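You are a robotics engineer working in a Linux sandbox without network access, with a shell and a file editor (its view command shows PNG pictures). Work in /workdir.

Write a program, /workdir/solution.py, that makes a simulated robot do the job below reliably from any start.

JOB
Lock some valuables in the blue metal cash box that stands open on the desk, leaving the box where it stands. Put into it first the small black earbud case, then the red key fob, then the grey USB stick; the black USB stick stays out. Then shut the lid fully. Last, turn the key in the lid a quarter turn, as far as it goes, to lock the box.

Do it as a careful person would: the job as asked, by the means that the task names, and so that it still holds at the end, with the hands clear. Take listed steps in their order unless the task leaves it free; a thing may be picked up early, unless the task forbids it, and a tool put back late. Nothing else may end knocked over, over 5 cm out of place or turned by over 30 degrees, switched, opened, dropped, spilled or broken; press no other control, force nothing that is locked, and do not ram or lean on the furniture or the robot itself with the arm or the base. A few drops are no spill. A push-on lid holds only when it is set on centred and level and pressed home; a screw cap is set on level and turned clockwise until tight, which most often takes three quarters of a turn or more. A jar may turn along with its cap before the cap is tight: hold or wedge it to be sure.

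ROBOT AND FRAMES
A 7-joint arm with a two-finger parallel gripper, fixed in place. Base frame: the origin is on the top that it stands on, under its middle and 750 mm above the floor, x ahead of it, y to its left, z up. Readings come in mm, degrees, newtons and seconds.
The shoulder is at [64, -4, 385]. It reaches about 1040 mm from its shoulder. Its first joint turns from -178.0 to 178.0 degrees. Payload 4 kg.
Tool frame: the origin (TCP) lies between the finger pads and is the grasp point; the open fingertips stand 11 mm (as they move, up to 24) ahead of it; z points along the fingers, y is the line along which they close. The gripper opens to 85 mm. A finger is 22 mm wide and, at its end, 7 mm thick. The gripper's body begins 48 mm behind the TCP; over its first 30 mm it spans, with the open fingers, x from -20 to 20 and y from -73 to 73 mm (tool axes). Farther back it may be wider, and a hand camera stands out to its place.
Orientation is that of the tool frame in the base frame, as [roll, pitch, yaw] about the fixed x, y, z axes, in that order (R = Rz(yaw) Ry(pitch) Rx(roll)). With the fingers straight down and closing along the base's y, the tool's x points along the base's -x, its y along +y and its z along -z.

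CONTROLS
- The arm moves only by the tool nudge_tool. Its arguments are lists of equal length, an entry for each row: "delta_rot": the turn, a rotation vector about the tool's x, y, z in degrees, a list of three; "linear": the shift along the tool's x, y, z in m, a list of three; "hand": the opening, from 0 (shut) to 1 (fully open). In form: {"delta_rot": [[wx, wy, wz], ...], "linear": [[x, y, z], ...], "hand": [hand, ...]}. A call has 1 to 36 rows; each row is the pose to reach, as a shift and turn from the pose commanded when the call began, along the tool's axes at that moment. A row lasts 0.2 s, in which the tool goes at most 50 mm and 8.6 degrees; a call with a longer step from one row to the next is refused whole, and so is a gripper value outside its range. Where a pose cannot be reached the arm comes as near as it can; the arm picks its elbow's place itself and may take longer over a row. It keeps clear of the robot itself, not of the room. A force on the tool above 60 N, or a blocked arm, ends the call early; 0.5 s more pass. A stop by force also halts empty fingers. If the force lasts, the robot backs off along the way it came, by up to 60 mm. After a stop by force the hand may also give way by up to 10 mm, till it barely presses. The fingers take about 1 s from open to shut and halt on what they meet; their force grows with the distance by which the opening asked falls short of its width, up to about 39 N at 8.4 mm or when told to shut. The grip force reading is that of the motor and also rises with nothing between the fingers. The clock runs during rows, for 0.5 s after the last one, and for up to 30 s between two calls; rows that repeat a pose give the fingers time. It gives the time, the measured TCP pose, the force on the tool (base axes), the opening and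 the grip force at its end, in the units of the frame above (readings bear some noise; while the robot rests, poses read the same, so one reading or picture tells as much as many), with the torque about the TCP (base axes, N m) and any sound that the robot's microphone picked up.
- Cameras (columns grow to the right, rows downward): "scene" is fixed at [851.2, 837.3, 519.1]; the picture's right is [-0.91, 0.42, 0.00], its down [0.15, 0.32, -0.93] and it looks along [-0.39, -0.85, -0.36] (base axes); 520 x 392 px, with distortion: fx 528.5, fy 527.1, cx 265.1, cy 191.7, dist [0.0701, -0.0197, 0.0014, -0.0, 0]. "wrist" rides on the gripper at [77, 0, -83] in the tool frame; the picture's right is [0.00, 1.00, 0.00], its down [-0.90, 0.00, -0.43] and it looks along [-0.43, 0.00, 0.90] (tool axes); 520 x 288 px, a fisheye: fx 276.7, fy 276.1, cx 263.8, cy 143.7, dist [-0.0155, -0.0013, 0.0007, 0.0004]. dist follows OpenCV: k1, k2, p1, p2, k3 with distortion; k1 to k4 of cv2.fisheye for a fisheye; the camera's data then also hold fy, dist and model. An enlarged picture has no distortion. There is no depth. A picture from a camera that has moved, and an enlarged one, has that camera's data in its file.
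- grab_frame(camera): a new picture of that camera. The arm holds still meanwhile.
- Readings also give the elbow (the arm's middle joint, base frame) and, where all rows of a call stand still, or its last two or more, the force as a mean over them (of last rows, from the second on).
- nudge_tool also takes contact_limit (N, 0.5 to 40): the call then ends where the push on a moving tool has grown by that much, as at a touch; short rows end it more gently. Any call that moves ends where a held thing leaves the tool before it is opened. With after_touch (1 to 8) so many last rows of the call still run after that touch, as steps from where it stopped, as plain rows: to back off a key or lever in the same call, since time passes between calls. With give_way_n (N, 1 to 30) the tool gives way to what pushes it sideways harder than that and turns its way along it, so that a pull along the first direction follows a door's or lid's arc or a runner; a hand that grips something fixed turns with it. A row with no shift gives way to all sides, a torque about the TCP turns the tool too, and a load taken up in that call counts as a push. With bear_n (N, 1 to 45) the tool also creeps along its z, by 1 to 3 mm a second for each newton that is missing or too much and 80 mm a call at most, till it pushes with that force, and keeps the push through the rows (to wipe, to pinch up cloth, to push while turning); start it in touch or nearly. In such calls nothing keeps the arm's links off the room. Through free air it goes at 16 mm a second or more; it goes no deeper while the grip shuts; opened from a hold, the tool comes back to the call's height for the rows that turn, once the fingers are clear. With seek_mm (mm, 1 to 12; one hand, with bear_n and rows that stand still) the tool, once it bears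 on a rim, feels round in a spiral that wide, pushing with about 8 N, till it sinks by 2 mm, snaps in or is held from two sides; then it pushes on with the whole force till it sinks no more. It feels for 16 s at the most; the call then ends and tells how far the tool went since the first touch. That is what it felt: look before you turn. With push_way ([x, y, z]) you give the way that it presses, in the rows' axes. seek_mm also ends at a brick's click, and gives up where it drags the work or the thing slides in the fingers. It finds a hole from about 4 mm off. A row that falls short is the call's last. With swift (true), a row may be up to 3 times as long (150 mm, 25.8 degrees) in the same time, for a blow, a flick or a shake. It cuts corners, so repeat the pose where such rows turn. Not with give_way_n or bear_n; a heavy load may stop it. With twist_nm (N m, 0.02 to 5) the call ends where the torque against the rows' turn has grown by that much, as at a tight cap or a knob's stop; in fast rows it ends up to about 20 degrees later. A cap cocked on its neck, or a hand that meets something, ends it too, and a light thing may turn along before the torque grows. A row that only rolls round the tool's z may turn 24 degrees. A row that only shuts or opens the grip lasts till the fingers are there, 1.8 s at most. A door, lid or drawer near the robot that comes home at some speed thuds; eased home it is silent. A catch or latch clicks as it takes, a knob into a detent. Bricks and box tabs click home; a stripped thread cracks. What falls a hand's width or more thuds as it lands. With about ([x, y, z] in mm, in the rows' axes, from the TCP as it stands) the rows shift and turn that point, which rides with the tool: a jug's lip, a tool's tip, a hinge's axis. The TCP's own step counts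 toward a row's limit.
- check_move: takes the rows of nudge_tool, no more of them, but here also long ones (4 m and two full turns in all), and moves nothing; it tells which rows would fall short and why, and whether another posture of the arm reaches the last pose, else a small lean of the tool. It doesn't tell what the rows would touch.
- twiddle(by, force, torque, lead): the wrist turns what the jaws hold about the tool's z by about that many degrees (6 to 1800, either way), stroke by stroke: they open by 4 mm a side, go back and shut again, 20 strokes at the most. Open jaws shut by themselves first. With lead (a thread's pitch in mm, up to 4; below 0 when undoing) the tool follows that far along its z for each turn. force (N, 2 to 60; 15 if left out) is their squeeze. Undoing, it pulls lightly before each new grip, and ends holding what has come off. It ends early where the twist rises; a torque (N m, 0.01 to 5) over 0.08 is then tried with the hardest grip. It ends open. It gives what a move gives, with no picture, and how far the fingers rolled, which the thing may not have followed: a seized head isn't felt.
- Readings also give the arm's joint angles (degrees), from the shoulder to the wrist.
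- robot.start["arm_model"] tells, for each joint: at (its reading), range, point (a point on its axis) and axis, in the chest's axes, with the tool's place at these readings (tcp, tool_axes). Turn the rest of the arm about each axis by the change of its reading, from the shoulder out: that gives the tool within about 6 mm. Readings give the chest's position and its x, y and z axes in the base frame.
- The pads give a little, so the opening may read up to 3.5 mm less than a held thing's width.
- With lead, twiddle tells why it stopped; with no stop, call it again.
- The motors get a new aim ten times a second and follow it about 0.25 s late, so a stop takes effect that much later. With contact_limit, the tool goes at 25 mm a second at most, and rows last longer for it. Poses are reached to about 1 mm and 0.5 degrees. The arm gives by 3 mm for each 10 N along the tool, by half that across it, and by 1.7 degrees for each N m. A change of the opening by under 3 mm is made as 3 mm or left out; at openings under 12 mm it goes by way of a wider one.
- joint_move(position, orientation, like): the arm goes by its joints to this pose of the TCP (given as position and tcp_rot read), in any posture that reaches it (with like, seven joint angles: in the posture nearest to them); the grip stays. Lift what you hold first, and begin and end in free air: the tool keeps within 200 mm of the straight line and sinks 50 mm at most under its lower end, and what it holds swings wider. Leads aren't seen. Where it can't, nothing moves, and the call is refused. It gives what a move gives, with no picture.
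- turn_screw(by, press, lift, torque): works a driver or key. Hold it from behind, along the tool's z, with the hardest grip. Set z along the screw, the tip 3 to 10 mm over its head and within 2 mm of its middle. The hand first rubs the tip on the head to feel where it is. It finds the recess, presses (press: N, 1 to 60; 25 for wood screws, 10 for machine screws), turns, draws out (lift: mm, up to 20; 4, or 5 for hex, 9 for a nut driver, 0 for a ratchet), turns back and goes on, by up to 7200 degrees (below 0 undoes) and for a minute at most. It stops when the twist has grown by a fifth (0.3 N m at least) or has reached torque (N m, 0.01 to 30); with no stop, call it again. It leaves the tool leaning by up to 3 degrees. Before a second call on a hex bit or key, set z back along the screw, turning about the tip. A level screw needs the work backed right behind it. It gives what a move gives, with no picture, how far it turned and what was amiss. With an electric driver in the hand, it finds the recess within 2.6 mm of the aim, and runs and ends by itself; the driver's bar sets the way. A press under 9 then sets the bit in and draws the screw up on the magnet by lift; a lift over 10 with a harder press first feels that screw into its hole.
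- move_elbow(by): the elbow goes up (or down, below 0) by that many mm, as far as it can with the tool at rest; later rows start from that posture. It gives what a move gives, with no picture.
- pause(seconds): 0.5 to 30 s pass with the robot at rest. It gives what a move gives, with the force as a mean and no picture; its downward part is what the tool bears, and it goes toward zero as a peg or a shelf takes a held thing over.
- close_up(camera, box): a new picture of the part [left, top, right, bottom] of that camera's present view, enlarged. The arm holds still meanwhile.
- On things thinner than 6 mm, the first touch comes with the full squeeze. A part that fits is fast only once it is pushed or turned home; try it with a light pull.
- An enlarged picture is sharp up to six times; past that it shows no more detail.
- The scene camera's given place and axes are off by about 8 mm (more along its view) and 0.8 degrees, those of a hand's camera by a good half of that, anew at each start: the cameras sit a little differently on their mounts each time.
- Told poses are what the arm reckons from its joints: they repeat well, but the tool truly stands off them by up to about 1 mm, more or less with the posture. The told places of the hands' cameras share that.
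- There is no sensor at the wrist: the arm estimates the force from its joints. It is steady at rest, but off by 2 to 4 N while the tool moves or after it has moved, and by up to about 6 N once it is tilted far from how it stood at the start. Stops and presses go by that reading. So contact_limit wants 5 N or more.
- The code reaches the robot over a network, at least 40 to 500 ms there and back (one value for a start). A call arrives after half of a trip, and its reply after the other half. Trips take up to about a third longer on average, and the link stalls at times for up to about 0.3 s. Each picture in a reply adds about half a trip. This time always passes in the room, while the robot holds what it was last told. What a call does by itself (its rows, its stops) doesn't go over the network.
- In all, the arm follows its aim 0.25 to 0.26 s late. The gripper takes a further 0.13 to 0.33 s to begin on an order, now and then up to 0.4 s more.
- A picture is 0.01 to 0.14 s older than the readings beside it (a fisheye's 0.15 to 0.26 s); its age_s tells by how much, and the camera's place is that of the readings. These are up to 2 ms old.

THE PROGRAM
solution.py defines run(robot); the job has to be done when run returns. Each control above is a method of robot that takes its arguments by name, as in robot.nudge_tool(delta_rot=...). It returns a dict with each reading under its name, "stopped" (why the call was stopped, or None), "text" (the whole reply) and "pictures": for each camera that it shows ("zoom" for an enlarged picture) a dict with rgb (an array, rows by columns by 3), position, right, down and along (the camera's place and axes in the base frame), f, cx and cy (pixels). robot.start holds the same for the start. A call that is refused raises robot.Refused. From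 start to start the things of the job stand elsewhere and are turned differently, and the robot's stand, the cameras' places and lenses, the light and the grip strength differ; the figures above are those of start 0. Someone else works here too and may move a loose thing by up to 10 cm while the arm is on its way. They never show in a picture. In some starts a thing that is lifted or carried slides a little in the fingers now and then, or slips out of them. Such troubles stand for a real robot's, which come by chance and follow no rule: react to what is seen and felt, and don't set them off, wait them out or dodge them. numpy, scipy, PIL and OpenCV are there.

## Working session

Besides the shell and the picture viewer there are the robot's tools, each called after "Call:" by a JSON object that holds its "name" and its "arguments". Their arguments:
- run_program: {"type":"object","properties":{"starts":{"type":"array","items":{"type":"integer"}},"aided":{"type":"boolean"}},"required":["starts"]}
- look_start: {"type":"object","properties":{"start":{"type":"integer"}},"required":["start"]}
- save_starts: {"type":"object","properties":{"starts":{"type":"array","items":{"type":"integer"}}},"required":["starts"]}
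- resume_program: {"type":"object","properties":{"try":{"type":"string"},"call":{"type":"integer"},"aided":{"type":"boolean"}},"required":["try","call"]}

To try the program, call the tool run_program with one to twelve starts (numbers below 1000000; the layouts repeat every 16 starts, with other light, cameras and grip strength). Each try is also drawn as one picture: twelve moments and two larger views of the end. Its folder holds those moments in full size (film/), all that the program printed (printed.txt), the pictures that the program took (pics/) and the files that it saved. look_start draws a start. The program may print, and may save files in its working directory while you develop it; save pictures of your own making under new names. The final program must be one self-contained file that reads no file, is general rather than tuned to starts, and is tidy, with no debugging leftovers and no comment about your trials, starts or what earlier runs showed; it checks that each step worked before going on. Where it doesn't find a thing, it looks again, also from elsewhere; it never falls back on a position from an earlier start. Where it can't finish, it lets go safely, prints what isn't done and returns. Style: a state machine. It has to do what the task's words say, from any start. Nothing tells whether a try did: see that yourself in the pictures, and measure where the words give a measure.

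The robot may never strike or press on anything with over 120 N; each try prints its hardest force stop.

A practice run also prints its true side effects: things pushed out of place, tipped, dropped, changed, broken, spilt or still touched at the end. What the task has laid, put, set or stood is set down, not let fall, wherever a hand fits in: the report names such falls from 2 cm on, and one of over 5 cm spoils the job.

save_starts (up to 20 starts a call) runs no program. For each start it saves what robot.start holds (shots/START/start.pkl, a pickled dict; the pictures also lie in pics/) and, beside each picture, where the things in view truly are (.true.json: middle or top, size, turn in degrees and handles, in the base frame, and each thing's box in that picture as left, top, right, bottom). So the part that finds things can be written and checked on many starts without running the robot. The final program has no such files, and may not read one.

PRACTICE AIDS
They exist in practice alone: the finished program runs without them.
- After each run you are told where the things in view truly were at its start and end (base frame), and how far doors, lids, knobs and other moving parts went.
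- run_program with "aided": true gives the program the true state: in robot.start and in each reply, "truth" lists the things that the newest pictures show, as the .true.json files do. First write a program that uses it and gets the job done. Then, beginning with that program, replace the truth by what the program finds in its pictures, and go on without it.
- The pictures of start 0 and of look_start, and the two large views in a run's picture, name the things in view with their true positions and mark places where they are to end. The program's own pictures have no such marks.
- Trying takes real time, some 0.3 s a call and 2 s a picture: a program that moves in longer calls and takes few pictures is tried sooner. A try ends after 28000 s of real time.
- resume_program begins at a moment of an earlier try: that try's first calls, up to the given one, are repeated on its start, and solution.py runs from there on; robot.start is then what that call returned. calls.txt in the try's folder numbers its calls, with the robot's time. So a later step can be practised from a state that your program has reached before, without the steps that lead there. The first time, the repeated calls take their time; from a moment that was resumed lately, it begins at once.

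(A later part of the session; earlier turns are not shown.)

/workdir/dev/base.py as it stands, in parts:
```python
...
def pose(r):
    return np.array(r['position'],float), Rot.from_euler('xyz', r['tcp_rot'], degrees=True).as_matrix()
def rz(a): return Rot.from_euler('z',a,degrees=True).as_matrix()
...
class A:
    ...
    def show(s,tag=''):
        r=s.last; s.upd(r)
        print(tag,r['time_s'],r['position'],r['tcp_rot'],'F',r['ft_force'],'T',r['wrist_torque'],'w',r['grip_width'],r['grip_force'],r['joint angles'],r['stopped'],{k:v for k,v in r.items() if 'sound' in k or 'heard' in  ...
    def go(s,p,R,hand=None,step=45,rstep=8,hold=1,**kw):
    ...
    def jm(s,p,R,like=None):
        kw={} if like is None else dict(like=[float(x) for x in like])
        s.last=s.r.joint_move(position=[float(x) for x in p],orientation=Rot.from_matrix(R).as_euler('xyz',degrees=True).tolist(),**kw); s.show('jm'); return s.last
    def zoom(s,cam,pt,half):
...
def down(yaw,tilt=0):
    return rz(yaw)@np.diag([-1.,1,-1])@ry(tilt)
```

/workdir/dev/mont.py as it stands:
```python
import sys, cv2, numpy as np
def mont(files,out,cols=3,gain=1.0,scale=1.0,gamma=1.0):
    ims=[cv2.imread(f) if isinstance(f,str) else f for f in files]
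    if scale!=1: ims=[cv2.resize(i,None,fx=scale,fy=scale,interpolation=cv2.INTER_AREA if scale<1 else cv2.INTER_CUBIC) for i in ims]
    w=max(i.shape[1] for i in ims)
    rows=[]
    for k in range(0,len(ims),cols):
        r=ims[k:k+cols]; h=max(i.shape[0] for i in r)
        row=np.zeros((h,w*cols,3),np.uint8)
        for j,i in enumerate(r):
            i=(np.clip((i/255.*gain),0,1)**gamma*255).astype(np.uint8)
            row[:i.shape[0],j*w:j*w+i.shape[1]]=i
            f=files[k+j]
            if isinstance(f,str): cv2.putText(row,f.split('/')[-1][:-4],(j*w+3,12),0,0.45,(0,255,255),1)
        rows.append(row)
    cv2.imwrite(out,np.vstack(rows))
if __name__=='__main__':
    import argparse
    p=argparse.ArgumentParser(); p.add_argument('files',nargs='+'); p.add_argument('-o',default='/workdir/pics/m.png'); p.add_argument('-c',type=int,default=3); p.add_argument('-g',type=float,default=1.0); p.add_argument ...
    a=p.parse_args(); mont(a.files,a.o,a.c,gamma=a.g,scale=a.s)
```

View /workdir/pics/m.png

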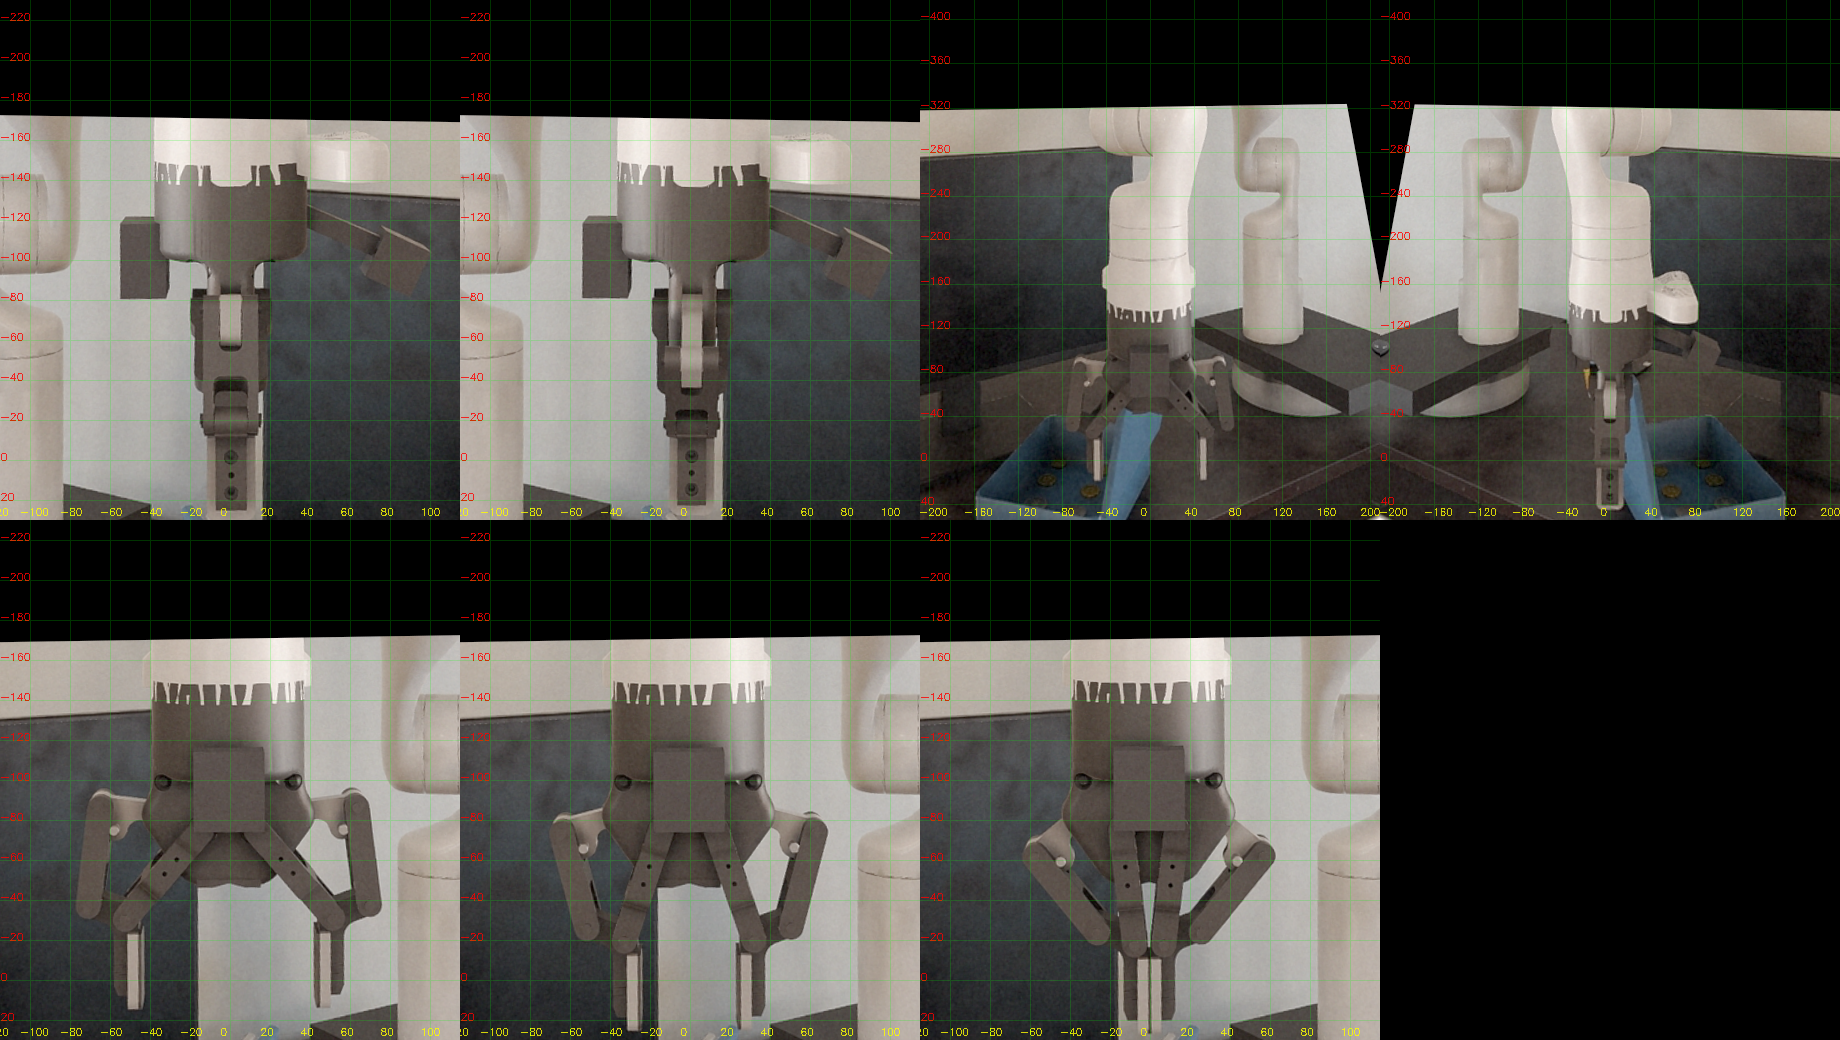

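```bash
cd /workdir; cat dev/base.py - > solution.py <<'EOF'
def tip(w): return 24-57*(1-np.sqrt(1-((w/2-6)/57)**2))
def run(robot):
    a=A(robot)
    b=a.T['cash box']; c=np.array([*b['centre'][:2],0.]); yaw=b['yaw']; Rb=rz(yaw)
    B=lambda x,y,z: c+Rb@np.array([x,y,z],float)
    L=lambda th,x,u,n: B(x,77-u*np.cos(np.radians(th))+n*np.sin(np.radians(th)),61+u*np.sin(np.radians(th))+n*np.cos(np.radians(th)))
    aim=[None,None]
    def rows(poses,hand,tag,**kw):
        p0,R0=aim
        a.last=robot.nudge_tool(delta_rot=[Rot.from_matrix(R0.T@R).as_rotvec(degrees=True).tolist() for p,R in poses],linear=[(R0.T@(p-p0)/1000).tolist() for p,R in poses],hand=[hand/85]*len(poses),**kw)
        aim[:]=pose(a.last) if a.last['stopped'] else poses[-1]
        a.show(tag+' %s'%aim[0])
    def line(p,R,hand,tag,n,**kw):
        p0,R0=aim; w=Rot.from_matrix(R0.T@R).as_rotvec()
        rows([(p0+(p-p0)*f,R0@Rot.from_rotvec(w*f).as_matrix()) for f in list(np.arange(1,n+1)/n)+[1]],hand,tag,**kw)
    p=np.array(robot.start['position']); a.go([p[0],p[1],500],down(0))
    az=np.degrees(np.arctan2(c[1],c[0]-60))
    ty=min((yaw+90,yaw-90),key=lambda t:abs((t-az+180+180)%360-180))
    R=down(ty); j7=(ty-az+360)%360-180
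    a.jm(c+[0,0,480],R,[az,10,0,80,0,90,j7])
    G=lambda th:L(th,0,167.5,5.5)+[0,0,tip(50)-7]
    a.go(G(100)+[0,0,60],R,hand=64/85)
    aim[:]=pose(a.last)
    line(G(100),R,64,'down',8)
    a.zoom('scene',G(100),60)
    line(G(100),R,48,'grip',4)
    for t0,t1 in((100,90),(90,75),(75,60),(60,45),(45,30),(30,15),(15,5),(5,0.5)):
        rows([(G(t),R) for t in np.linspace(t0,t1,9)[1:]],48,'arc%d'%t1)
        if t1 in(45,0.5): a.zoom('scene',G(t1),60)
    line(G(.5),R,64,'open',4)
    line(G(0)+[0,0,70],R,64,'up',5)
    K=B(0,-45,61+16+tip(3))
    ty=min((yaw+90,yaw-90),key=lambda t:abs((t+45-az+180+180)%360-180))
    line(K+[0,0,50],R,25,'overkey',5)
    a.jm(K+[0,0,50],down(ty),[az,40,0,100,0,40,(ty-az+360)%360-180]); aim[:]=pose(a.last); R=down(ty)
    line(K,R,25,'key',8)
    line(K,R,0,'grip',4)
    a.zoom('scene',K,60)
    for ang in (20,45,70,85,89,91,93,95,97): line(K,rz(ang)@R,0,'turn%d'%ang,6)
    line(K,rz(ang)@R,25,'open',4)
    line(K+[0,0,100],rz(ang)@R,25,'up',4)
EOF
```

```text
(no output)
```

Call:
{"name": "run_program", "arguments": {"starts": [0,3,7], "aided": true}}

```text
start 0: the program ran to its end; ended at 69 s after 34 calls; force stops 0; side effects: none; picture: runs/007_start0/film.png
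truly, at the start (base frame, mm): earbud case middle [804.0, 26.0, 13.0], turned -109.0 degrees; cash box middle [479.0, 89.0, 30.0], turned 40.0 degrees; key fob middle [705.0, 110.0, 6.0], turned -55.0 degrees; USB stick middle [180.0, -222.0, 4.0], turned 180.0 degrees; cash box lid middle [418.0, 162.0, 138.0], turned to 100.0 degrees (shut 0.0, open 100.0); cash box key middle [403.0, 180.0, 178.0], turned to 90.0 degrees (shut 0.0, open 90.0)
truly, at the end (base frame, mm): earbud case middle [804.0, 26.0, 13.0], turned -109.0 degrees; cash box middle [479.0, 89.0, 30.0], turned 45.0 degrees; key fob middle [705.0, 110.0, 6.0], turned -55.0 degrees; USB stick middle [180.0, -222.0, 4.0], turned 180.0 degrees; cash box lid middle [480.0, 88.0, 65.0], turned to -0.0 degrees (shut 0.0, open 100.0); cash box key middle [511.0, 57.0, 82.0], turned to -0.0 degrees (shut 0.0, open 90.0); monitor middle [537.0, -135.0, 211.0], turned 180.0 degrees; monitor cord middle [652.0, -242.0, 57.0]; desk drawer key middle [255.0, 203.0, -78.0], turned to 0.0 degrees (shut 0.0, open 90.0); USB stick middle [220.0, -222.0, 4.0], turned 180.0 degrees
truly, parts that move: cash box lid turns from 0 (shut) to 100 (open) degrees: 100 at the start, -0 to 100 on the way, -0 at the end; cash box key turns from 0 (shut) to 90 (open) degrees: 90 at the start, -0 to 90 on the way, -0 at the end; desk drawer key turns from 0 (shut) to 90 (open) degrees: 0 at the start, 0 to 0 on the way, 0 at the end
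t has an f, cx and cy of its own', 'truth', 'pictures']
turn20 [507.9  54.5 100.8] 49.8 [507.1, 53.9, 100.9] [179.8, 0.1, -30.2] F [-3.8, -0.9, 1.1] T [-0.16, -0.39, 0.0] w 3.1 34.1 [4.3, 44.9, -3.8, 105.6, 5.6, 29.9, -42.1] None {} lid -0.0 key 70.5 [481.0, 86.0, 30.0] 40.0 0
turn45 [507.9  54.5 100.8] 51.8 [507.4, 53.4, 100.9] [179.7, 0.2, -5.5] F [-3.0, -3.3, 0.2] T [0.25, -0.48, 0.0] w 3.1 33.7 [0.3, 45.4, -9.7, 105.3, 14.0, 30.6, -24.8] None {} lid -0.0 key 46.1 [482.0, 87.0, 30.0] 40.0 0
turn70 [507.9  54.5 100.8] 53.7 [508.8, 53.8, 101.2] [179.8, 0.2, 19.9] F [0.0, -2.4, -0.1] T [-0.12, -0.21, 0.17] w 3.1 34.0 [-3.6, 46.3, -15.8, 104.9, 22.4, 32.0, -6.8] None {} lid 0.1 key 21.4 [482.0, 89.0, 30.0] 41.0 0
turn85 [507.9  54.5 100.8] 55.7 [509.2, 53.6, 101.2] [179.8, 0.2, 34.8] F [1.2, -2.6, -0.5] T [-0.17, -0.21, 0.02] w 3.1 34.4 [-6.6, 47.2, -20.4, 104.8, 28.3, 33.3, 2.9] None {} lid 0.1 key 6.7 [482.0, 89.0, 30.0] 41.0 0
turn89 [507.9  54.5 100.8] 57.7 [509.3, 53.8, 101.3] [179.8, 0.2, 38.8] F [0.7, -2.1, 0.1] T [0.03, -0.6, -0.12] w 3.1 34.5 [-7.1, 47.4, -21.3, 104.8, 29.6, 33.6, 5.8] None {} lid 0.1 key 2.8 [482.0, 89.0, 30.0] 41.0 0
turn91 [507.9  54.5 100.8] 59.6 [509.3, 53.8, 101.3] [179.9, 0.2, 40.6] F [2.6, -2.8, -0.3] T [0.05, -0.26, 0.09] w 3.1 34.2 [-7.6, 47.5, -21.9, 104.7, 30.0, 33.8, 7.3] None {} lid 0.1 key 1.0 [482.0, 90.0, 30.0] 41.0 0
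turn93 [507.9  54.5 100.8] 61.6 [509.0, 54.3, 101.1] [180.0, 0.2, 42.3] F [2.3, -2.2, -0.5] T [0.07, -0.06, -0.32] w 3.1 34.5 [-7.9, 47.6, -22.4, 104.7, 30.5, 33.9, 8.5] None {} lid 0.1 key -0.0 [481.0, 90.0, 30.0] 42.0 0
turn95 [507.9  54.5 100.8] 63.6 [508.1, 55.1, 100.8] [-179.8, -0.1, 44.0] F [0.2, 1.6, -0.4] T [0.06, -0.03, -0.29] w 3.1 34.8 [-8.4, 47.7, -23.0, 104.9, 30.9, 33.7, 10.0] None {} lid -0.0 key -0.0 [480.0, 90.0, 30.0] 43.0 0
turn97 [507.9  54.5 100.8] 65.5 [508.9, 54.8, 100.9] [-179.8, 0.1, 46.0] F [0.8, -0.6, -0.5] T [0.17, -0.14, -0.49] w 3.1 34.2 [-8.6, 47.9, -23.5, 104.6, 31.4, 34.2, 11.5] None {} lid -0.0 key -0.0 [479.0, 89.0, 30.0] 45.0 0
open [507.9  54.5 100.8] 67.8 [508.5, 54.4, 100.6] [-179.8, 0.1, 47.0] F [-0.2, -0.2, -0.8] T [-0.02, -0.24, -0.04] w 24.8 0.1 [-8.8, 48.0, -23.7, 104.7, 31.8, 34.2, 12.3] None {} lid -0.0 key -0.0 [479.0, 89.0, 30.0] 45.0 0
up [507.9  54.5 200.8] 69.4 [508.1, 54.5, 200.9] [-179.8, 0.0, 47.0] F [0.3, -0.6, -0.3] T [0.13, -0.04, -0.1] w 24.8 0.0 [-13.3, 37.7, -30.5, 101.3, 24.6, 47.9, 18.3] None {} lid -0.0 key -0.0 [479.0, 89.0, 30.0] 45.0 0

start 3: the program ran to its end; ended at 72 s after 34 calls; force stops 0; side effects: none; picture: runs/007_start3/film.png
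truly, at the start (base frame, mm): earbud case middle [854.0, -66.0, 13.0], turned 171.0 degrees; cash box middle [540.0, 92.0, 30.0], turned -64.0 degrees; key fob middle [791.0, 160.0, 6.0], turned -160.0 degrees; USB stick middle [180.0, -222.0, 4.0], turned 180.0 degrees; cash box lid middle [625.0, 134.0, 138.0], turned to 100.0 degrees (shut 0.0, open 100.0); cash box key middle [646.0, 144.0, 178.0], turned to 90.0 degrees (shut 0.0, open 90.0); coin middle [538.0, 126.0, 5.0], turned -61.0 degrees; coin middle [480.0, 104.0, 5.0], turned -60.0 degrees
truly, at the end (base frame, mm): earbud case middle [854.0, -66.0, 13.0], turned 171.0 degrees; cash box middle [540.0, 92.0, 30.0], turned -59.0 degrees; key fob middle [791.0, 160.0, 6.0], turned -160.0 degrees; USB stick middle [180.0, -222.0, 4.0], turned 180.0 degrees; cash box lid middle [538.0, 91.0, 65.0], turned to -0.0 degrees (shut 0.0, open 100.0); cash box key middle [501.0, 69.0, 82.0], turned to -0.0 degrees (shut 0.0, open 90.0); monitor middle [537.0, -135.0, 211.0], turned 180.0 degrees; monitor cord middle [652.0, -242.0, 57.0]; desk drawer key middle [255.0, 203.0, -78.0], turned to 0.0 degrees (shut 0.0, open 90.0); USB stick middle [220.0, -222.0, 4.0], turned 180.0 degrees
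truly, parts that move: cash box lid turns from 0 (shut) to 100 (open) degrees: 100 at the start, -0 to 100 on the way, -0 at the end; cash box key turns from 0 (shut) to 90 (open) degrees: 90 at the start, -0 to 90 on the way, -0 at the end; desk drawer key turns from 0 (shut) to 90 (open) degrees: 0 at the start, 0 to 0 on the way, 0 at the end
ts own', 'truth', 'pictures']
turn20 [499.6  72.3 100.8] 50.5 [499.2, 72.5, 101.1] [179.8, -0.3, 45.5] F [-1.9, -0.9, 2.0] T [0.32, -0.1, 0.0] w 3.3 32.2 [3.3, 44.7, -8.8, 107.0, 12.7, 28.9, 24.8] None {} lid 0.0 key 70.8 [538.0, 90.0, 30.0] -64.0 0
turn45 [499.6  72.3 100.8] 52.7 [498.7, 73.2, 101.0] [-179.8, -0.2, 70.8] F [-2.3, -0.1, 0.8] T [0.25, -0.08, 0.04] w 2.7 32.6 [-1.3, 45.7, -15.5, 106.5, 21.4, 30.6, 42.5] None {} lid 0.0 key 45.5 [538.0, 90.0, 30.0] -64.0 0
turn70 [499.6  72.3 100.8] 54.8 [498.3, 73.1, 101.0] [-179.8, -0.1, 96.1] F [-2.8, 0.9, 1.3] T [-0.22, -0.13, -0.07] w 3.3 32.4 [-5.3, 47.0, -21.8, 106.2, 29.8, 32.8, 60.3] None {} lid -0.0 key 20.6 [539.0, 90.0, 30.0] -64.0 0
turn85 [499.6  72.3 100.8] 57.0 [498.2, 72.4, 101.2] [-179.8, -0.1, 110.6] F [-2.6, -0.2, 0.9] T [0.1, 0.06, -0.05] w 3.3 32.5 [-7.5, 47.8, -25.3, 106.1, 34.4, 34.1, 70.8] None {} lid -0.0 key 6.4 [540.0, 90.0, 30.0] -63.0 0
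turn89 [499.6  72.3 100.8] 59.1 [498.2, 72.3, 101.2] [-179.7, -0.1, 114.8] F [-2.3, 1.9, 0.1] T [-0.16, 0.0, -0.06] w 3.3 32.7 [-8.2, 48.1, -26.4, 106.1, 35.7, 34.6, 74.0] None {} lid -0.0 key 2.2 [540.0, 90.0, 30.0] -63.0 0
turn91 [499.6  72.3 100.8] 61.3 [498.1, 72.2, 101.2] [-179.8, -0.1, 116.8] F [-3.8, 0.6, 0.7] T [-0.11, -0.25, -0.07] w 3.3 32.6 [-8.5, 48.2, -26.9, 106.2, 36.3, 34.6, 75.4] None {} lid -0.0 key 0.2 [540.0, 90.0, 30.0] -63.0 0
turn93 [499.6  72.3 100.8] 63.4 [499.7, 71.9, 101.2] [-179.8, -0.1, 118.1] F [-1.9, -2.4, 1.0] T [-0.06, -0.21, -0.35] w 3.3 33.0 [-8.8, 48.4, -27.3, 105.9, 36.7, 35.0, 76.6] None {} lid -0.0 key -0.0 [541.0, 90.0, 30.0] -62.0 0
turn95 [499.6  72.3 100.8] 65.5 [499.7, 71.8, 101.2] [179.8, 0.0, 120.1] F [2.4, -1.9, -0.1] T [0.12, 0.13, -0.26] w 3.3 32.1 [-9.1, 48.3, -27.5, 106.3, 37.5, 34.5, 77.8] None {} lid 0.0 key -0.0 [541.0, 91.0, 30.0] -61.0 0
turn97 [499.6  72.3 100.8] 67.7 [499.5, 71.8, 101.2] [179.7, 0.0, 122.0] F [1.8, -1.6, -0.1] T [0.08, -0.02, -0.33] w 3.3 32.8 [-9.4, 48.4, -28.0, 106.5, 38.1, 34.5, 79.1] None {} lid 0.0 key -0.0 [540.0, 92.0, 30.0] -59.0 0
open [499.6  72.3 100.8] 69.8 [500.0, 72.6, 101.1] [-180.0, -0.3, 123.0] F [0.4, -1.1, 1.0] T [0.22, 0.13, 0.0] w 24.9 0.0 [-9.8, 48.8, -28.7, 105.8, 37.9, 35.4, 80.4] None {} lid -0.0 key -0.0 [540.0, 92.0, 30.0] -59.0 0
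up [499.6  72.3 200.8] 71.5 [499.6, 72.3, 200.8] [-180.0, -0.3, 123.0] F [-0.2, -0.2, 0.3] T [0.0, 0.03, 0.1] w 24.9 0.1 [-15.2, 39.0, -37.1, 102.4, 29.8, 48.9, 87.1] None {} lid -0.0 key -0.0 [540.0, 92.0, 30.0] -59.0 0

start 7: the program ran to its end; ended at 71 s after 34 calls; force stops 0; side effects: none; picture: runs/007_start7/film.png
truly, at the start (base frame, mm): earbud case middle [914.0, 40.0, 13.0], turned 141.0 degrees; cash box middle [494.0, 123.0, 30.0], turned 93.0 degrees; key fob middle [821.0, 145.0, 6.0], turned 148.0 degrees; USB stick middle [180.0, -222.0, 4.0], turned 180.0 degrees; cash box lid middle [399.0, 117.0, 138.0], turned to 100.0 degrees (shut 0.0, open 100.0); cash box key middle [376.0, 116.0, 178.0], turned to 90.0 degrees (shut 0.0, open 90.0); monitor middle [535.0, -132.0, 211.0], turned 178.0 degrees; monitor power point switch middle [690.0, -337.0, 202.0], turned to 8.0 degrees (shut -8.0, open 8.0); monitor plug middle [690.0, -329.0, 150.0], turned 180.0 degrees; coin middle [487.0, 45.0, 6.0], turned 97.0 degrees; monitor cord middle [652.0, -239.0, 57.0]; coin middle [549.0, 49.0, 6.0], turned 89.0 degrees; coin middle [482.0, 90.0, 5.0], turned 96.0 degrees; coin middle [545.0, 89.0, 5.0], turned 98.0 degrees
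truly, at the end (base frame, mm): earbud case middle [914.0, 40.0, 13.0], turned 141.0 degrees; cash box middle [494.0, 123.0, 30.0], turned 99.0 degrees; key fob middle [821.0, 145.0, 6.0], turned 148.0 degrees; USB stick middle [180.0, -222.0, 4.0], turned 180.0 degrees; cash box lid middle [495.0, 124.0, 65.0], turned to -0.0 degrees (shut 0.0, open 100.0); cash box key middle [538.0, 130.0, 82.0], turned to -0.0 degrees (shut 0.0, open 90.0); monitor middle [535.0, -132.0, 211.0], turned 178.0 degrees; desk drawer key middle [255.0, 203.0, -78.0], turned to 0.0 degrees (shut 0.0, open 90.0); monitor cord middle [652.0, -239.0, 57.0]; PIN note middle [910.0, 120.0, 1.0], its own corners [[933.0, 155.0, 0.0], [875.0, 143.0, 0.0], [887.0, 84.0, 0.0], [946.0, 97.0, 0.0]], 100% lying open
truly, parts that move: cash box lid turns from 0 (shut) to 100 (open) degrees: 100 at the start, -0 to 100 on the way, -0 at the end; cash box key turns from 0 (shut) to 90 (open) degrees: 90 at the start, -0 to 90 on the way, -0 at the end; monitor power point switch turns from -8 (shut) to 8 (open) degrees: 8 at the start, 8 to 8 on the way, 8 at the end; desk drawer key turns from 0 (shut) to 90 (open) degrees: 0 at the start, 0 to 0 on the way, 0 at the end
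 has an f, cx and cy of its own', 'truth', 'pictures']
turn20 [538.9 125.4 100.8] 50.0 [539.0, 125.5, 101.7] [-180.0, 0.0, 23.0] F [0.7, 0.0, 0.5] T [-0.03, 0.03, -0.02] w 3.2 37.5 [12.4, 48.1, -3.5, 96.3, 4.5, 35.7, 4.6] None {} lid 0.0 key 70.9 [498.0, 124.0, 30.0] 94.0 0
turn45 [538.9 125.4 100.8] 52.1 [539.7, 125.3, 101.4] [180.0, 0.1, 47.9] F [1.7, -1.7, -0.3] T [0.0, -0.15, -0.18] w 3.2 37.4 [8.3, 48.7, -9.9, 96.0, 12.6, 36.5, 22.8] None {} lid -0.0 key 46.4 [497.0, 125.0, 30.0] 94.0 0
turn70 [538.9 125.4 100.8] 54.2 [539.8, 125.8, 101.8] [179.8, 0.0, 73.0] F [2.6, 1.6, 0.5] T [-0.01, -0.19, -0.06] w 3.2 37.0 [4.5, 49.5, -16.3, 96.0, 20.7, 37.3, 41.1] None {} lid 0.2 key 22.0 [496.0, 126.0, 30.0] 95.0 0
turn85 [538.9 125.4 100.8] 56.4 [539.8, 125.9, 101.7] [179.7, -0.1, 87.9] F [4.4, 0.8, -0.4] T [0.47, -0.02, -0.16] w 3.2 37.4 [2.1, 50.1, -20.0, 96.0, 25.3, 38.1, 52.3] None {} lid 0.1 key 7.6 [495.0, 126.0, 30.0] 95.0 0
turn89 [538.9 125.4 100.8] 58.5 [539.3, 125.9, 101.7] [179.7, -0.1, 92.1] F [4.5, 1.1, 0.0] T [-0.02, 0.17, -0.02] w 3.2 37.8 [1.4, 50.3, -21.2, 96.2, 26.6, 38.2, 55.5] None {} lid 0.1 key 3.5 [495.0, 126.0, 30.0] 95.0 0
turn91 [538.9 125.4 100.8] 60.5 [539.2, 126.0, 101.7] [179.9, -0.2, 93.9] F [2.0, 0.0, 0.9] T [0.12, -0.09, -0.04] w 3.2 36.9 [1.1, 50.5, -21.7, 96.0, 27.0, 38.6, 57.0] None {} lid 0.1 key 1.8 [494.0, 126.0, 30.0] 95.0 0
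turn93 [538.9 125.4 100.8] 62.6 [539.2, 126.0, 101.7] [179.7, -0.2, 95.8] F [2.3, 2.2, -0.4] T [-0.14, -0.26, -0.28] w 3.2 37.7 [0.8, 50.5, -22.1, 96.1, 27.6, 38.6, 58.3] None {} lid 0.1 key -0.0 [494.0, 126.0, 30.0] 96.0 0
turn95 [538.9 125.4 100.8] 64.8 [538.8, 126.3, 101.5] [-180.0, -0.3, 97.3] F [-1.0, 2.4, 1.4] T [-0.02, -0.13, -0.43] w 3.2 36.9 [0.4, 50.8, -22.8, 95.9, 27.9, 39.0, 59.8] None {} lid -0.0 key -0.0 [493.0, 125.0, 30.0] 97.0 0
turn97 [538.9 125.4 100.8] 66.9 [539.4, 126.1, 101.6] [-179.7, -0.2, 99.3] F [0.9, 0.5, -0.6] T [0.43, 0.14, -0.45] w 3.2 37.2 [0.2, 51.0, -23.3, 95.5, 28.4, 39.7, 61.4] None {} lid -0.0 key -0.0 [494.0, 123.0, 30.0] 99.0 0
open [538.9 125.4 100.8] 69.2 [539.3, 126.1, 101.5] [179.8, -0.4, 100.3] F [1.3, 0.7, -0.8] T [0.09, 0.17, -0.02] w 24.8 0.1 [-0.1, 50.9, -23.5, 96.1, 28.8, 38.9, 62.0] None {} lid -0.0 key -0.0 [494.0, 123.0, 30.0] 99.0 0
up [538.9 125.4 200.8] 70.9 [539.1, 125.4, 201.6] [-179.9, -0.2, 100.3] F [1.0, 1.0, 0.1] T [-0.1, 0.09, 0.03] w 24.8 0.0 [-3.1, 41.6, -28.8, 92.4, 23.6, 52.2, 66.2] None {} lid -0.0 key -0.0 [494.0, 123.0, 30.0] 99.0 0
```

```bash
cd /workdir; for s in 0 3 7; do grep "^down\|^grip\|^arc\|^open\|^up\|^key" runs/007_start$s/printed.txt | sed -E 's/\[[-0-9., ]*\] (None|stopped)/ \1/' | cut -c1-210 | head -14; done; python3 dev/mont.py runs/007_start0/pics/*zoom.png runs/007_start3/pics/*zoom.png -c 4 -s 0.8 -g 0.8
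```

```text
down [407.3 174.4 238.7] 15.9 [407.6, 174.2, 239.0] [180.0, -0.3, -50.0] F [0.2, -0.4, -0.8] T [0.01, -0.24, 0.42] w 64.3 0.0  None {} lid 100.0 key 90.0 [479.0, 89.0, 30.0] 40.0 0
grip [407.3 174.4 238.7] 18.2 [408.1, 174.7, 239.3] [-179.9, -0.3, -50.0] F [-0.8, -0.1, -1.0] T [0.06, -0.66, 0.18] w 49.9 18.9  None {} lid 100.0 key 90.0 [479.0, 89.0, 30.0] 40.0 0
arc90 [426.  152.2 242.2] 20.3 [426.4, 152.2, 242.6] [-179.7, -0.2, -50.0] F [-1.2, 2.2, 1.0] T [-0.22, -0.17, 0.14] w 49.9 18.9  None {} lid 89.7 key 90.0 [479.0, 89.0, 30.0] 40.0 0
arc75 [454.  118.8 238. ] 22.5 [454.3, 118.8, 238.1] [-179.6, -0.2, -50.0] F [-1.5, 1.2, -0.1] T [-0.01, -0.14, -0.1] w 49.9 18.6  None {} lid 74.4 key 90.0 [479.0, 89.0, 30.0] 40.0 0
arc60 [480.3  87.5 222.5] 24.7 [480.0, 87.6, 222.7] [-179.7, -0.1, -50.0] F [-0.7, 1.9, -2.5] T [0.15, -0.38, 0.32] w 49.9 19.0  None {} lid 59.2 key 90.0 [479.0, 89.0, 30.0] 40.0 0
arc45 [503.1  60.2 197.1] 26.9 [502.6, 60.6, 196.8] [-179.7, 0.0, -49.9] F [-3.1, 0.8, -3.5] T [0.22, -0.2, 0.05] w 49.9 18.7  None {} lid 43.9 key 90.0 [479.0, 88.0, 30.0] 40.0 0
arc30 [521.   39.  163.3] 29.1 [520.5, 39.2, 163.7] [-179.8, 0.0, -50.0] F [-2.6, 2.7, -2.0] T [0.22, -0.37, 0.15] w 49.9 19.4  None {} lid 29.0 key 90.0 [480.0, 88.0, 30.0] 40.0 0
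arc15 [532.6  25.1 123.4] 31.3 [532.4, 25.3, 124.1] [-179.9, 0.2, -50.0] F [-3.9, 2.0, -0.1] T [0.44, -0.15, 0.14] w 49.9 19.6  None {} lid 13.9 key 90.0 [481.0, 87.0, 30.0] 40.0 0
arc5 [536.5  20.5  94.8] 33.4 [536.3, 20.7, 95.8] [-179.8, 0.1, -50.0] F [-2.2, 3.6, 0.8] T [0.01, -0.02, 0.18] w 49.9 19.5  None {} lid 3.7 key 90.0 [481.0, 87.0, 30.0] 40.0 0
arc0 [537.1  19.7  81.7] 35.6 [536.8, 20.0, 85.3] [-179.8, 0.0, -49.9] F [-4.5, 2.9, 5.3] T [0.13, 0.01, -0.07] w 49.9 19.0  None {} lid -0.0 key 90.0 [481.0, 87.0, 30.0] 40.0 0
open [537.1  19.7  81.7] 38.7 [536.9, 19.9, 85.2] [-179.8, -0.1, -49.9] F [-0.1, -0.7, 0.0] T [0.14, -0.26, 0.24] w 63.6 0.1  None {} lid -0.0 key 90.0 [481.0, 86.0, 30.0] 40.0 0
up [537.2  19.7 150.2] 40.5 [537.7, 19.1, 151.1] [-179.8, -0.1, -49.9] F [-0.5, 0.4, -0.6] T [-0.04, -0.27, -0.1] w 63.6 0.1  None {} lid -0.0 key 90.0 [481.0, 86.0, 30.0] 40.0 0
key [507.9  54.5 100.8] 45.4 [507.9, 54.7, 100.8] [-179.9, 0.0, -49.9] F [-0.7, 0.2, -1.2] T [0.02, -0.14, 0.37] w 24.8 0.0  None {} lid -0.0 key 90.0 [481.0, 86.0, 30.0] 40.0 0
grip [507.9  54.5 100.8] 47.8 [507.9, 54.6, 100.8] [180.0, 0.0, -49.9] F [-0.6, -0.1, -1.2] T [-0.16, -0.23, 0.34] w 2.9 34.4  None {} lid -0.0 key 90.0 [481.0, 86.0, 30.0] 40.0 0
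down [640.2 140.9 238.7] 12.7 [639.8, 140.7, 239.6] [-180.0, -0.1, 26.0] F [-0.1, 0.7, 0.3] T [-0.09, 0.01, 0.17] w 64.5 0.0  None {} lid 100.0 key 90.0 [540.0, 92.0, 30.0] -64.0 0
grip [640.2 140.9 238.7] 15.5 [639.6, 141.4, 239.8] [180.0, 0.2, 26.1] F [-0.6, 3.8, 1.4] T [0.0, 0.28, 0.05] w 50.1 18.0  None {} lid 100.0 key 90.0 [540.0, 92.0, 30.0] -64.0 0
arc90 [614.2 128.2 242.2] 17.8 [614.0, 129.0, 243.2] [179.8, 0.0, 26.1] F [1.2, 2.9, 0.5] T [0.2, 0.16, 0.01] w 50.1 17.8  None {} lid 90.0 key 90.0 [540.0, 92.0, 30.0] -64.0 0
arc75 [575.  109.1 238. ] 20.1 [574.4, 109.4, 238.3] [179.9, 0.1, 26.1] F [-0.5, 3.1, -0.8] T [0.01, 0.03, 0.15] w 50.1 18.2  None {} lid 74.3 key 90.0 [540.0, 92.0, 30.0] -64.0 0
arc60 [538.2  91.1 222.5] 22.5 [538.5, 91.5, 222.9] [179.8, 0.0, 26.1] F [1.5, 3.8, -1.0] T [0.1, 0.14, 0.14] w 50.1 18.1  None {} lid 59.4 key 90.0 [540.0, 91.0, 30.0] -64.0 0
arc45 [506.2  75.5 197.1] 24.8 [506.6, 75.0, 197.7] [179.9, -0.2, 26.1] F [1.3, 0.8, 0.8] T [0.29, -0.06, 0.16] w 50.1 18.2  None {} lid 44.4 key 90.0 [539.0, 90.0, 30.0] -64.0 0
arc30 [481.3  63.4 163.3] 27.5 [482.0, 63.2, 164.5] [179.7, -0.3, 26.1] F [2.9, 3.4, 0.2] T [-0.1, 0.02, 0.02] w 50.1 18.0  None {} lid 29.4 key 90.0 [539.0, 90.0, 30.0] -64.0 0
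arc15 [465.1  55.5 123.4] 29.8 [466.2, 55.4, 125.4] [179.7, -0.6, 26.1] F [3.9, 2.6, 1.8] T [0.13, -0.27, 0.03] w 50.1 18.2  None {} lid 14.4 key 90.0 [539.0, 90.0, 30.0] -64.0 0
arc5 [459.7  52.8  94.8] 32.1 [460.4, 52.6, 96.8] [179.8, -0.5, 26.1] F [2.6, 2.5, 1.7] T [-0.03, -0.3, 0.12] w 50.1 18.4  None {} lid 4.1 key 90.0 [538.0, 90.0, 30.0] -64.0 0
arc0 [458.7  52.4  81.7] 34.5 [459.5, 52.2, 85.1] [179.8, -0.3, 26.1] F [2.2, 2.1, 4.6] T [-0.33, -0.31, 0.13] w 50.1 18.7  None {} lid -0.0 key 90.0 [538.0, 90.0, 30.0] -64.0 0
open [458.7  52.4  81.7] 37.4 [459.5, 52.2, 85.0] [179.8, -0.2, 26.1] F [0.8, 0.2, 0.4] T [0.0, 0.08, 0.15] w 63.9 0.0  None {} lid -0.0 key 90.0 [538.0, 90.0, 30.0] -64.0 0
up [458.7  52.3 150.2] 39.3 [457.6, 52.1, 151.8] [179.7, 0.3, 26.1] F [0.9, 0.6, 0.0] T [-0.12, 0.08, 0.0] w 63.9 0.0  None {} lid -0.0 key 90.0 [538.0, 90.0, 30.0] -64.0 0
key [499.6  72.3 100.8] 45.5 [499.9, 71.7, 101.1] [-180.0, 0.0, 26.1] F [0.1, -0.2, 1.4] T [0.02, 0.05, 0.09] w 24.9 0.0  None {} lid -0.0 key 90.0 [538.0, 90.0, 30.0] -64.0 0
grip [499.6  72.3 100.8] 48.1 [500.0, 71.6, 101.3] [-180.0, -0.2, 26.1] F [-1.2, -1.8, 3.7] T [0.23, -0.18, 0.03] w 2.7 32.5  None {} lid 0.0 key 90.0 [538.0, 90.0, 30.0] -64.0 0
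down [382.7 117.2 238.7] 13.8 [382.6, 116.9, 238.5] [-179.9, 0.1, 2.8] F [0.5, -0.4, -0.7] T [0.29, -0.01, 0.07] w 64.5 0.0  None {} lid 100.0 key 90.0 [494.0, 123.0, 30.0] 93.0 0
grip [382.7 117.2 238.7] 16.4 [382.7, 116.4, 238.5] [-180.0, 0.2, 2.8] F [0.6, -0.9, -0.1] T [0.57, 0.09, 0.26] w 50.0 20.4  None {} lid 99.9 key 90.0 [494.0, 123.0, 30.0] 93.0 0
arc90 [411.6 118.7 242.2] 18.7 [412.0, 118.4, 241.8] [179.7, 0.3, 2.9] F [-2.3, 0.1, 1.8] T [0.01, -0.07, 0.01] w 50.0 20.2  None {} lid 89.5 key 90.0 [494.0, 123.0, 30.0] 93.0 0
arc75 [455.1 121.  238. ] 21.0 [455.0, 120.9, 237.3] [179.8, 0.3, 2.9] F [-0.7, 1.8, 1.0] T [0.01, 0.19, 0.11] w 50.0 20.8  None {} lid 74.1 key 90.0 [494.0, 123.0, 30.0] 93.0 0
arc60 [496.  123.1 222.5] 23.3 [495.3, 122.9, 221.5] [179.8, 0.4, 2.8] F [-2.0, 3.1, -0.7] T [0.02, -0.04, -0.04] w 50.0 20.0  None {} lid 58.8 key 90.0 [494.0, 123.0, 30.0] 93.0 0
arc45 [531.5 125.  197.1] 25.6 [531.3, 124.7, 195.4] [179.8, 0.4, 2.8] F [-2.3, 0.8, -0.3] T [-0.08, 0.06, 0.23] w 50.0 20.7  None {} lid 43.5 key 90.0 [495.0, 123.0, 30.0] 93.0 0
arc30 [559.2 126.4 163.3] 28.2 [557.8, 125.9, 162.5] [-180.0, 0.8, 2.9] F [-3.9, 1.6, -0.3] T [-0.09, 0.53, 0.21] w 50.0 20.8  None {} lid 28.7 key 90.0 [496.0, 123.0, 30.0] 93.0 0
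arc15 [577.3 127.4 123.4] 30.5 [576.8, 126.7, 122.9] [-180.0, 0.9, 2.8] F [-3.2, 0.5, 1.8] T [0.16, 0.54, 0.15] w 50.0 20.8  None {} lid 12.3 key 90.0 [497.0, 123.0, 30.0] 93.0 0
arc5 [583.3 126.5  97.7] 32.5 [583.3, 126.5, 97.7] [180.0, 0.0, 2.7] F [0.0, 0.2, 0.3] T [0.07, 0.0, 0.16] w 44.8 0.2  stopped in row 8: the held thing left the tool; the commanded pose is now the measured one 
arc0 [584.3 127.7  81.7] 35.3 [584.7, 127.1, 87.6] [179.8, -0.1, 2.8] F [-2.4, -1.7, 12.1] T [-0.18, 0.2, 0.39] w 50.0 17.6  None {} lid -0.0 key 90.0 [498.0, 123.0, 30.0] 93.0 0
open [584.3 127.7  81.7] 38.1 [584.7, 127.1, 87.6] [179.8, -0.1, 2.8] F [0.4, 0.4, 1.1] T [-0.07, 0.09, 0.15] w 64.8 0.1  None {} lid -0.0 key 90.0 [498.0, 123.0, 30.0] 93.0 0
up [584.4 127.7 150.2] 40.0 [584.7, 127.5, 150.1] [179.8, 0.0, 2.7] F [0.2, 1.3, -0.7] T [0.09, -0.05, 0.13] w 64.8 0.2  None {} lid -0.0 key 90.0 [498.0, 123.0, 30.0] 93.0 0
key [538.9 125.4 100.8] 45.4 [538.9, 125.2, 101.5] [-179.8, 0.2, 3.2] F [1.1, 1.3, 1.3] T [-0.16, 0.13, -0.06] w 24.8 0.1  None {} lid -0.0 key 90.0 [498.0, 123.0, 30.0] 93.0 0
grip [538.9 125.4 100.8] 47.7 [539.0, 124.8, 101.6] [-179.9, 0.2, 3.1] F [0.6, -0.2, 0.5] T [-0.19, -0.28, -0.09] w 2.7 37.3  None {} lid -0.0 key 89.9 [498.0, 123.0, 30.0] 93.0 0
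```

View /workdir/pics/m.png

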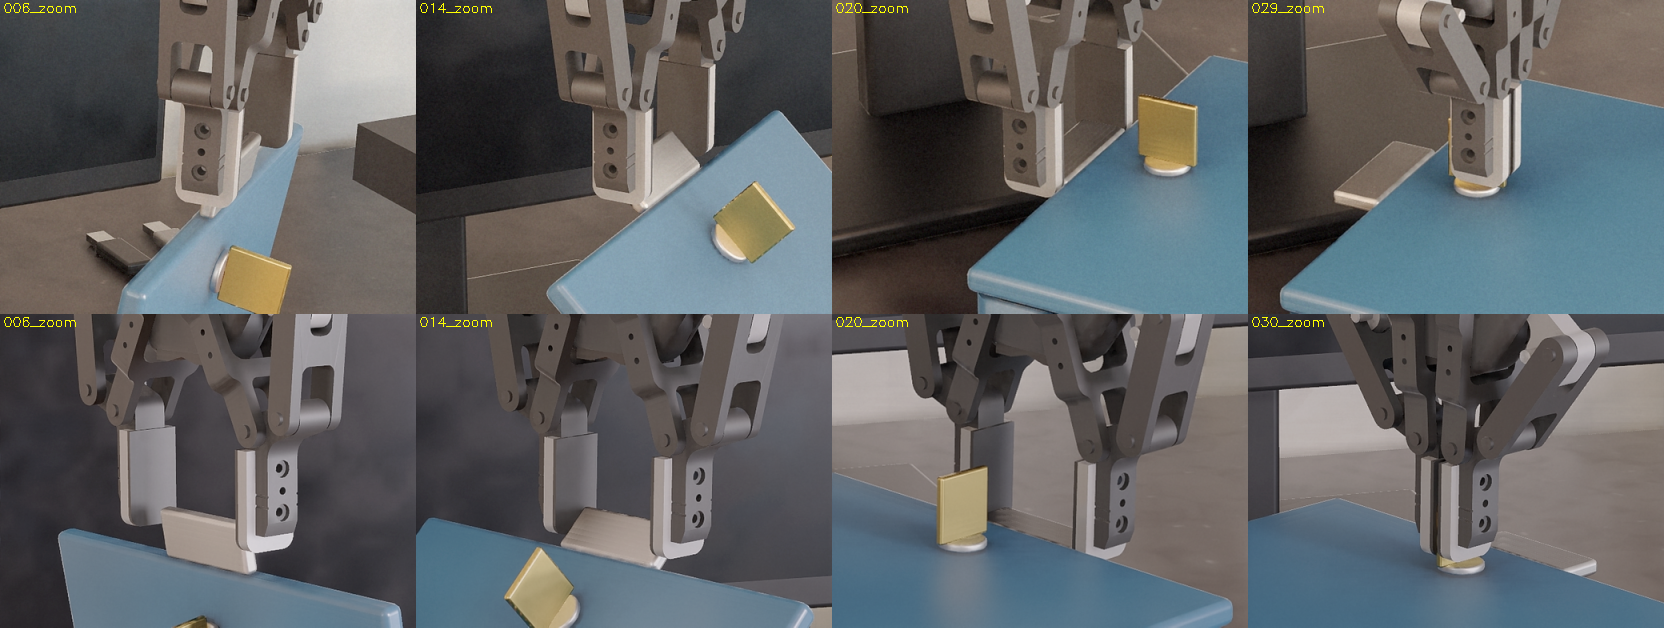

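Call:
{"name": "save_starts", "arguments": {"starts": [16,17,18,19,20,21,22,23,24,25,26,27,28,29,30,31,32,33,34,35]}}

```text
shots/16: start.pkl, pics/000_scene.true.json, pics/000_wrist.true.json
shots/17: start.pkl, pics/000_scene.true.json, pics/000_wrist.true.json
shots/18: start.pkl, pics/000_scene.true.json, pics/000_wrist.true.json
shots/19: start.pkl, pics/000_scene.true.json, pics/000_wrist.true.json
shots/20: start.pkl, pics/000_scene.true.json, pics/000_wrist.true.json
shots/21: start.pkl, pics/000_scene.true.json, pics/000_wrist.true.json
shots/22: start.pkl, pics/000_scene.true.json, pics/000_wrist.true.json
shots/23: start.pkl, pics/000_scene.true.json, pics/000_wrist.true.json
shots/24: start.pkl, pics/000_scene.true.json, pics/000_wrist.true.json
shots/25: start.pkl, pics/000_scene.true.json, pics/000_wrist.true.json
shots/26: start.pkl, pics/000_scene.true.json, pics/000_wrist.true.json
shots/27: start.pkl, pics/000_scene.true.json, pics/000_wrist.true.json
shots/28: start.pkl, pics/000_scene.true.json, pics/000_wrist.true.json
shots/29: start.pkl, pics/000_scene.true.json, pics/000_wrist.true.json
shots/30: start.pkl, pics/000_scene.true.json, pics/000_wrist.true.json
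shots/31: start.pkl, pics/000_scene.true.json, pics/000_wrist.true.json
shots/32: start.pkl, pics/000_scene.true.json, pics/000_wrist.true.json
shots/33: start.pkl, pics/000_scene.true.json, pics/000_wrist.true.json
shots/34: start.pkl, pics/000_scene.true.json, pics/000_wrist.true.json
shots/35: start.pkl, pics/000_scene.true.json, pics/000_wrist.true.json
```

Call:
{"name": "save_starts", "arguments": {"starts": [36,37,38,39,40,41,42,43,44,45,46,47,48,49,50,51,52,53,54,55]}}

```text
shots/36: start.pkl, pics/000_scene.true.json, pics/000_wrist.true.json
shots/37: start.pkl, pics/000_scene.true.json, pics/000_wrist.true.json
shots/38: start.pkl, pics/000_scene.true.json, pics/000_wrist.true.json
shots/39: start.pkl, pics/000_scene.true.json, pics/000_wrist.true.json
shots/40: start.pkl, pics/000_scene.true.json, pics/000_wrist.true.json
shots/41: start.pkl, pics/000_scene.true.json, pics/000_wrist.true.json
shots/42: start.pkl, pics/000_scene.true.json, pics/000_wrist.true.json
shots/43: start.pkl, pics/000_scene.true.json, pics/000_wrist.true.json
start 44: the simulator could not run this start; take another
shots/45: start.pkl, pics/000_scene.true.json, pics/000_wrist.true.json
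shots/46: start.pkl, pics/000_scene.true.json, pics/000_wrist.true.json
shots/47: start.pkl, pics/000_scene.true.json, pics/000_wrist.true.json
shots/48: start.pkl, pics/000_scene.true.json, pics/000_wrist.true.json
shots/49: start.pkl, pics/000_scene.true.json, pics/000_wrist.true.json
shots/50: start.pkl, pics/000_scene.true.json, pics/000_wrist.true.json
shots/51: start.pkl, pics/000_scene.true.json, pics/000_wrist.true.json
shots/52: start.pkl, pics/000_scene.true.json, pics/000_wrist.true.json
shots/53: start.pkl, pics/000_scene.true.json, pics/000_wrist.true.json
shots/54: start.pkl, pics/000_scene.true.json, pics/000_wrist.true.json
shots/55: start.pkl, pics/000_scene.true.json, pics/000_wrist.true.json
```

Call:
{"name": "save_starts", "arguments": {"starts": [56,57,58,59,60,61,62,63,64,65,66,67,68,69,70,71,72,73,74,75]}}

```text
shots/56: start.pkl, pics/000_scene.true.json, pics/000_wrist.true.json
shots/57: start.pkl, pics/000_scene.true.json, pics/000_wrist.true.json
shots/58: start.pkl, pics/000_scene.true.json, pics/000_wrist.true.json
shots/59: start.pkl, pics/000_scene.true.json, pics/000_wrist.true.json
shots/60: start.pkl, pics/000_scene.true.json, pics/000_wrist.true.json
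shots/61: start.pkl, pics/000_scene.true.json, pics/000_wrist.true.json
shots/62: start.pkl, pics/000_scene.true.json, pics/000_wrist.true.json
shots/63: start.pkl, pics/000_scene.true.json, pics/000_wrist.true.json
shots/64: start.pkl, pics/000_scene.true.json, pics/000_wrist.true.json
shots/65: start.pkl, pics/000_scene.true.json, pics/000_wrist.true.json
shots/66: start.pkl, pics/000_scene.true.json, pics/000_wrist.true.json
shots/67: start.pkl, pics/000_scene.true.json, pics/000_wrist.true.json
shots/68: start.pkl, pics/000_scene.true.json, pics/000_wrist.true.json
shots/69: start.pkl, pics/000_scene.true.json, pics/000_wrist.true.json
shots/70: start.pkl, pics/000_scene.true.json, pics/000_wrist.true.json
shots/71: start.pkl, pics/000_scene.true.json, pics/000_wrist.true.json
shots/72: start.pkl, pics/000_scene.true.json, pics/000_wrist.true.json
shots/73: start.pkl, pics/000_scene.true.json, pics/000_wrist.true.json
shots/74: start.pkl, pics/000_scene.true.json, pics/000_wrist.true.json
shots/75: start.pkl, pics/000_scene.true.json, pics/000_wrist.true.json
```

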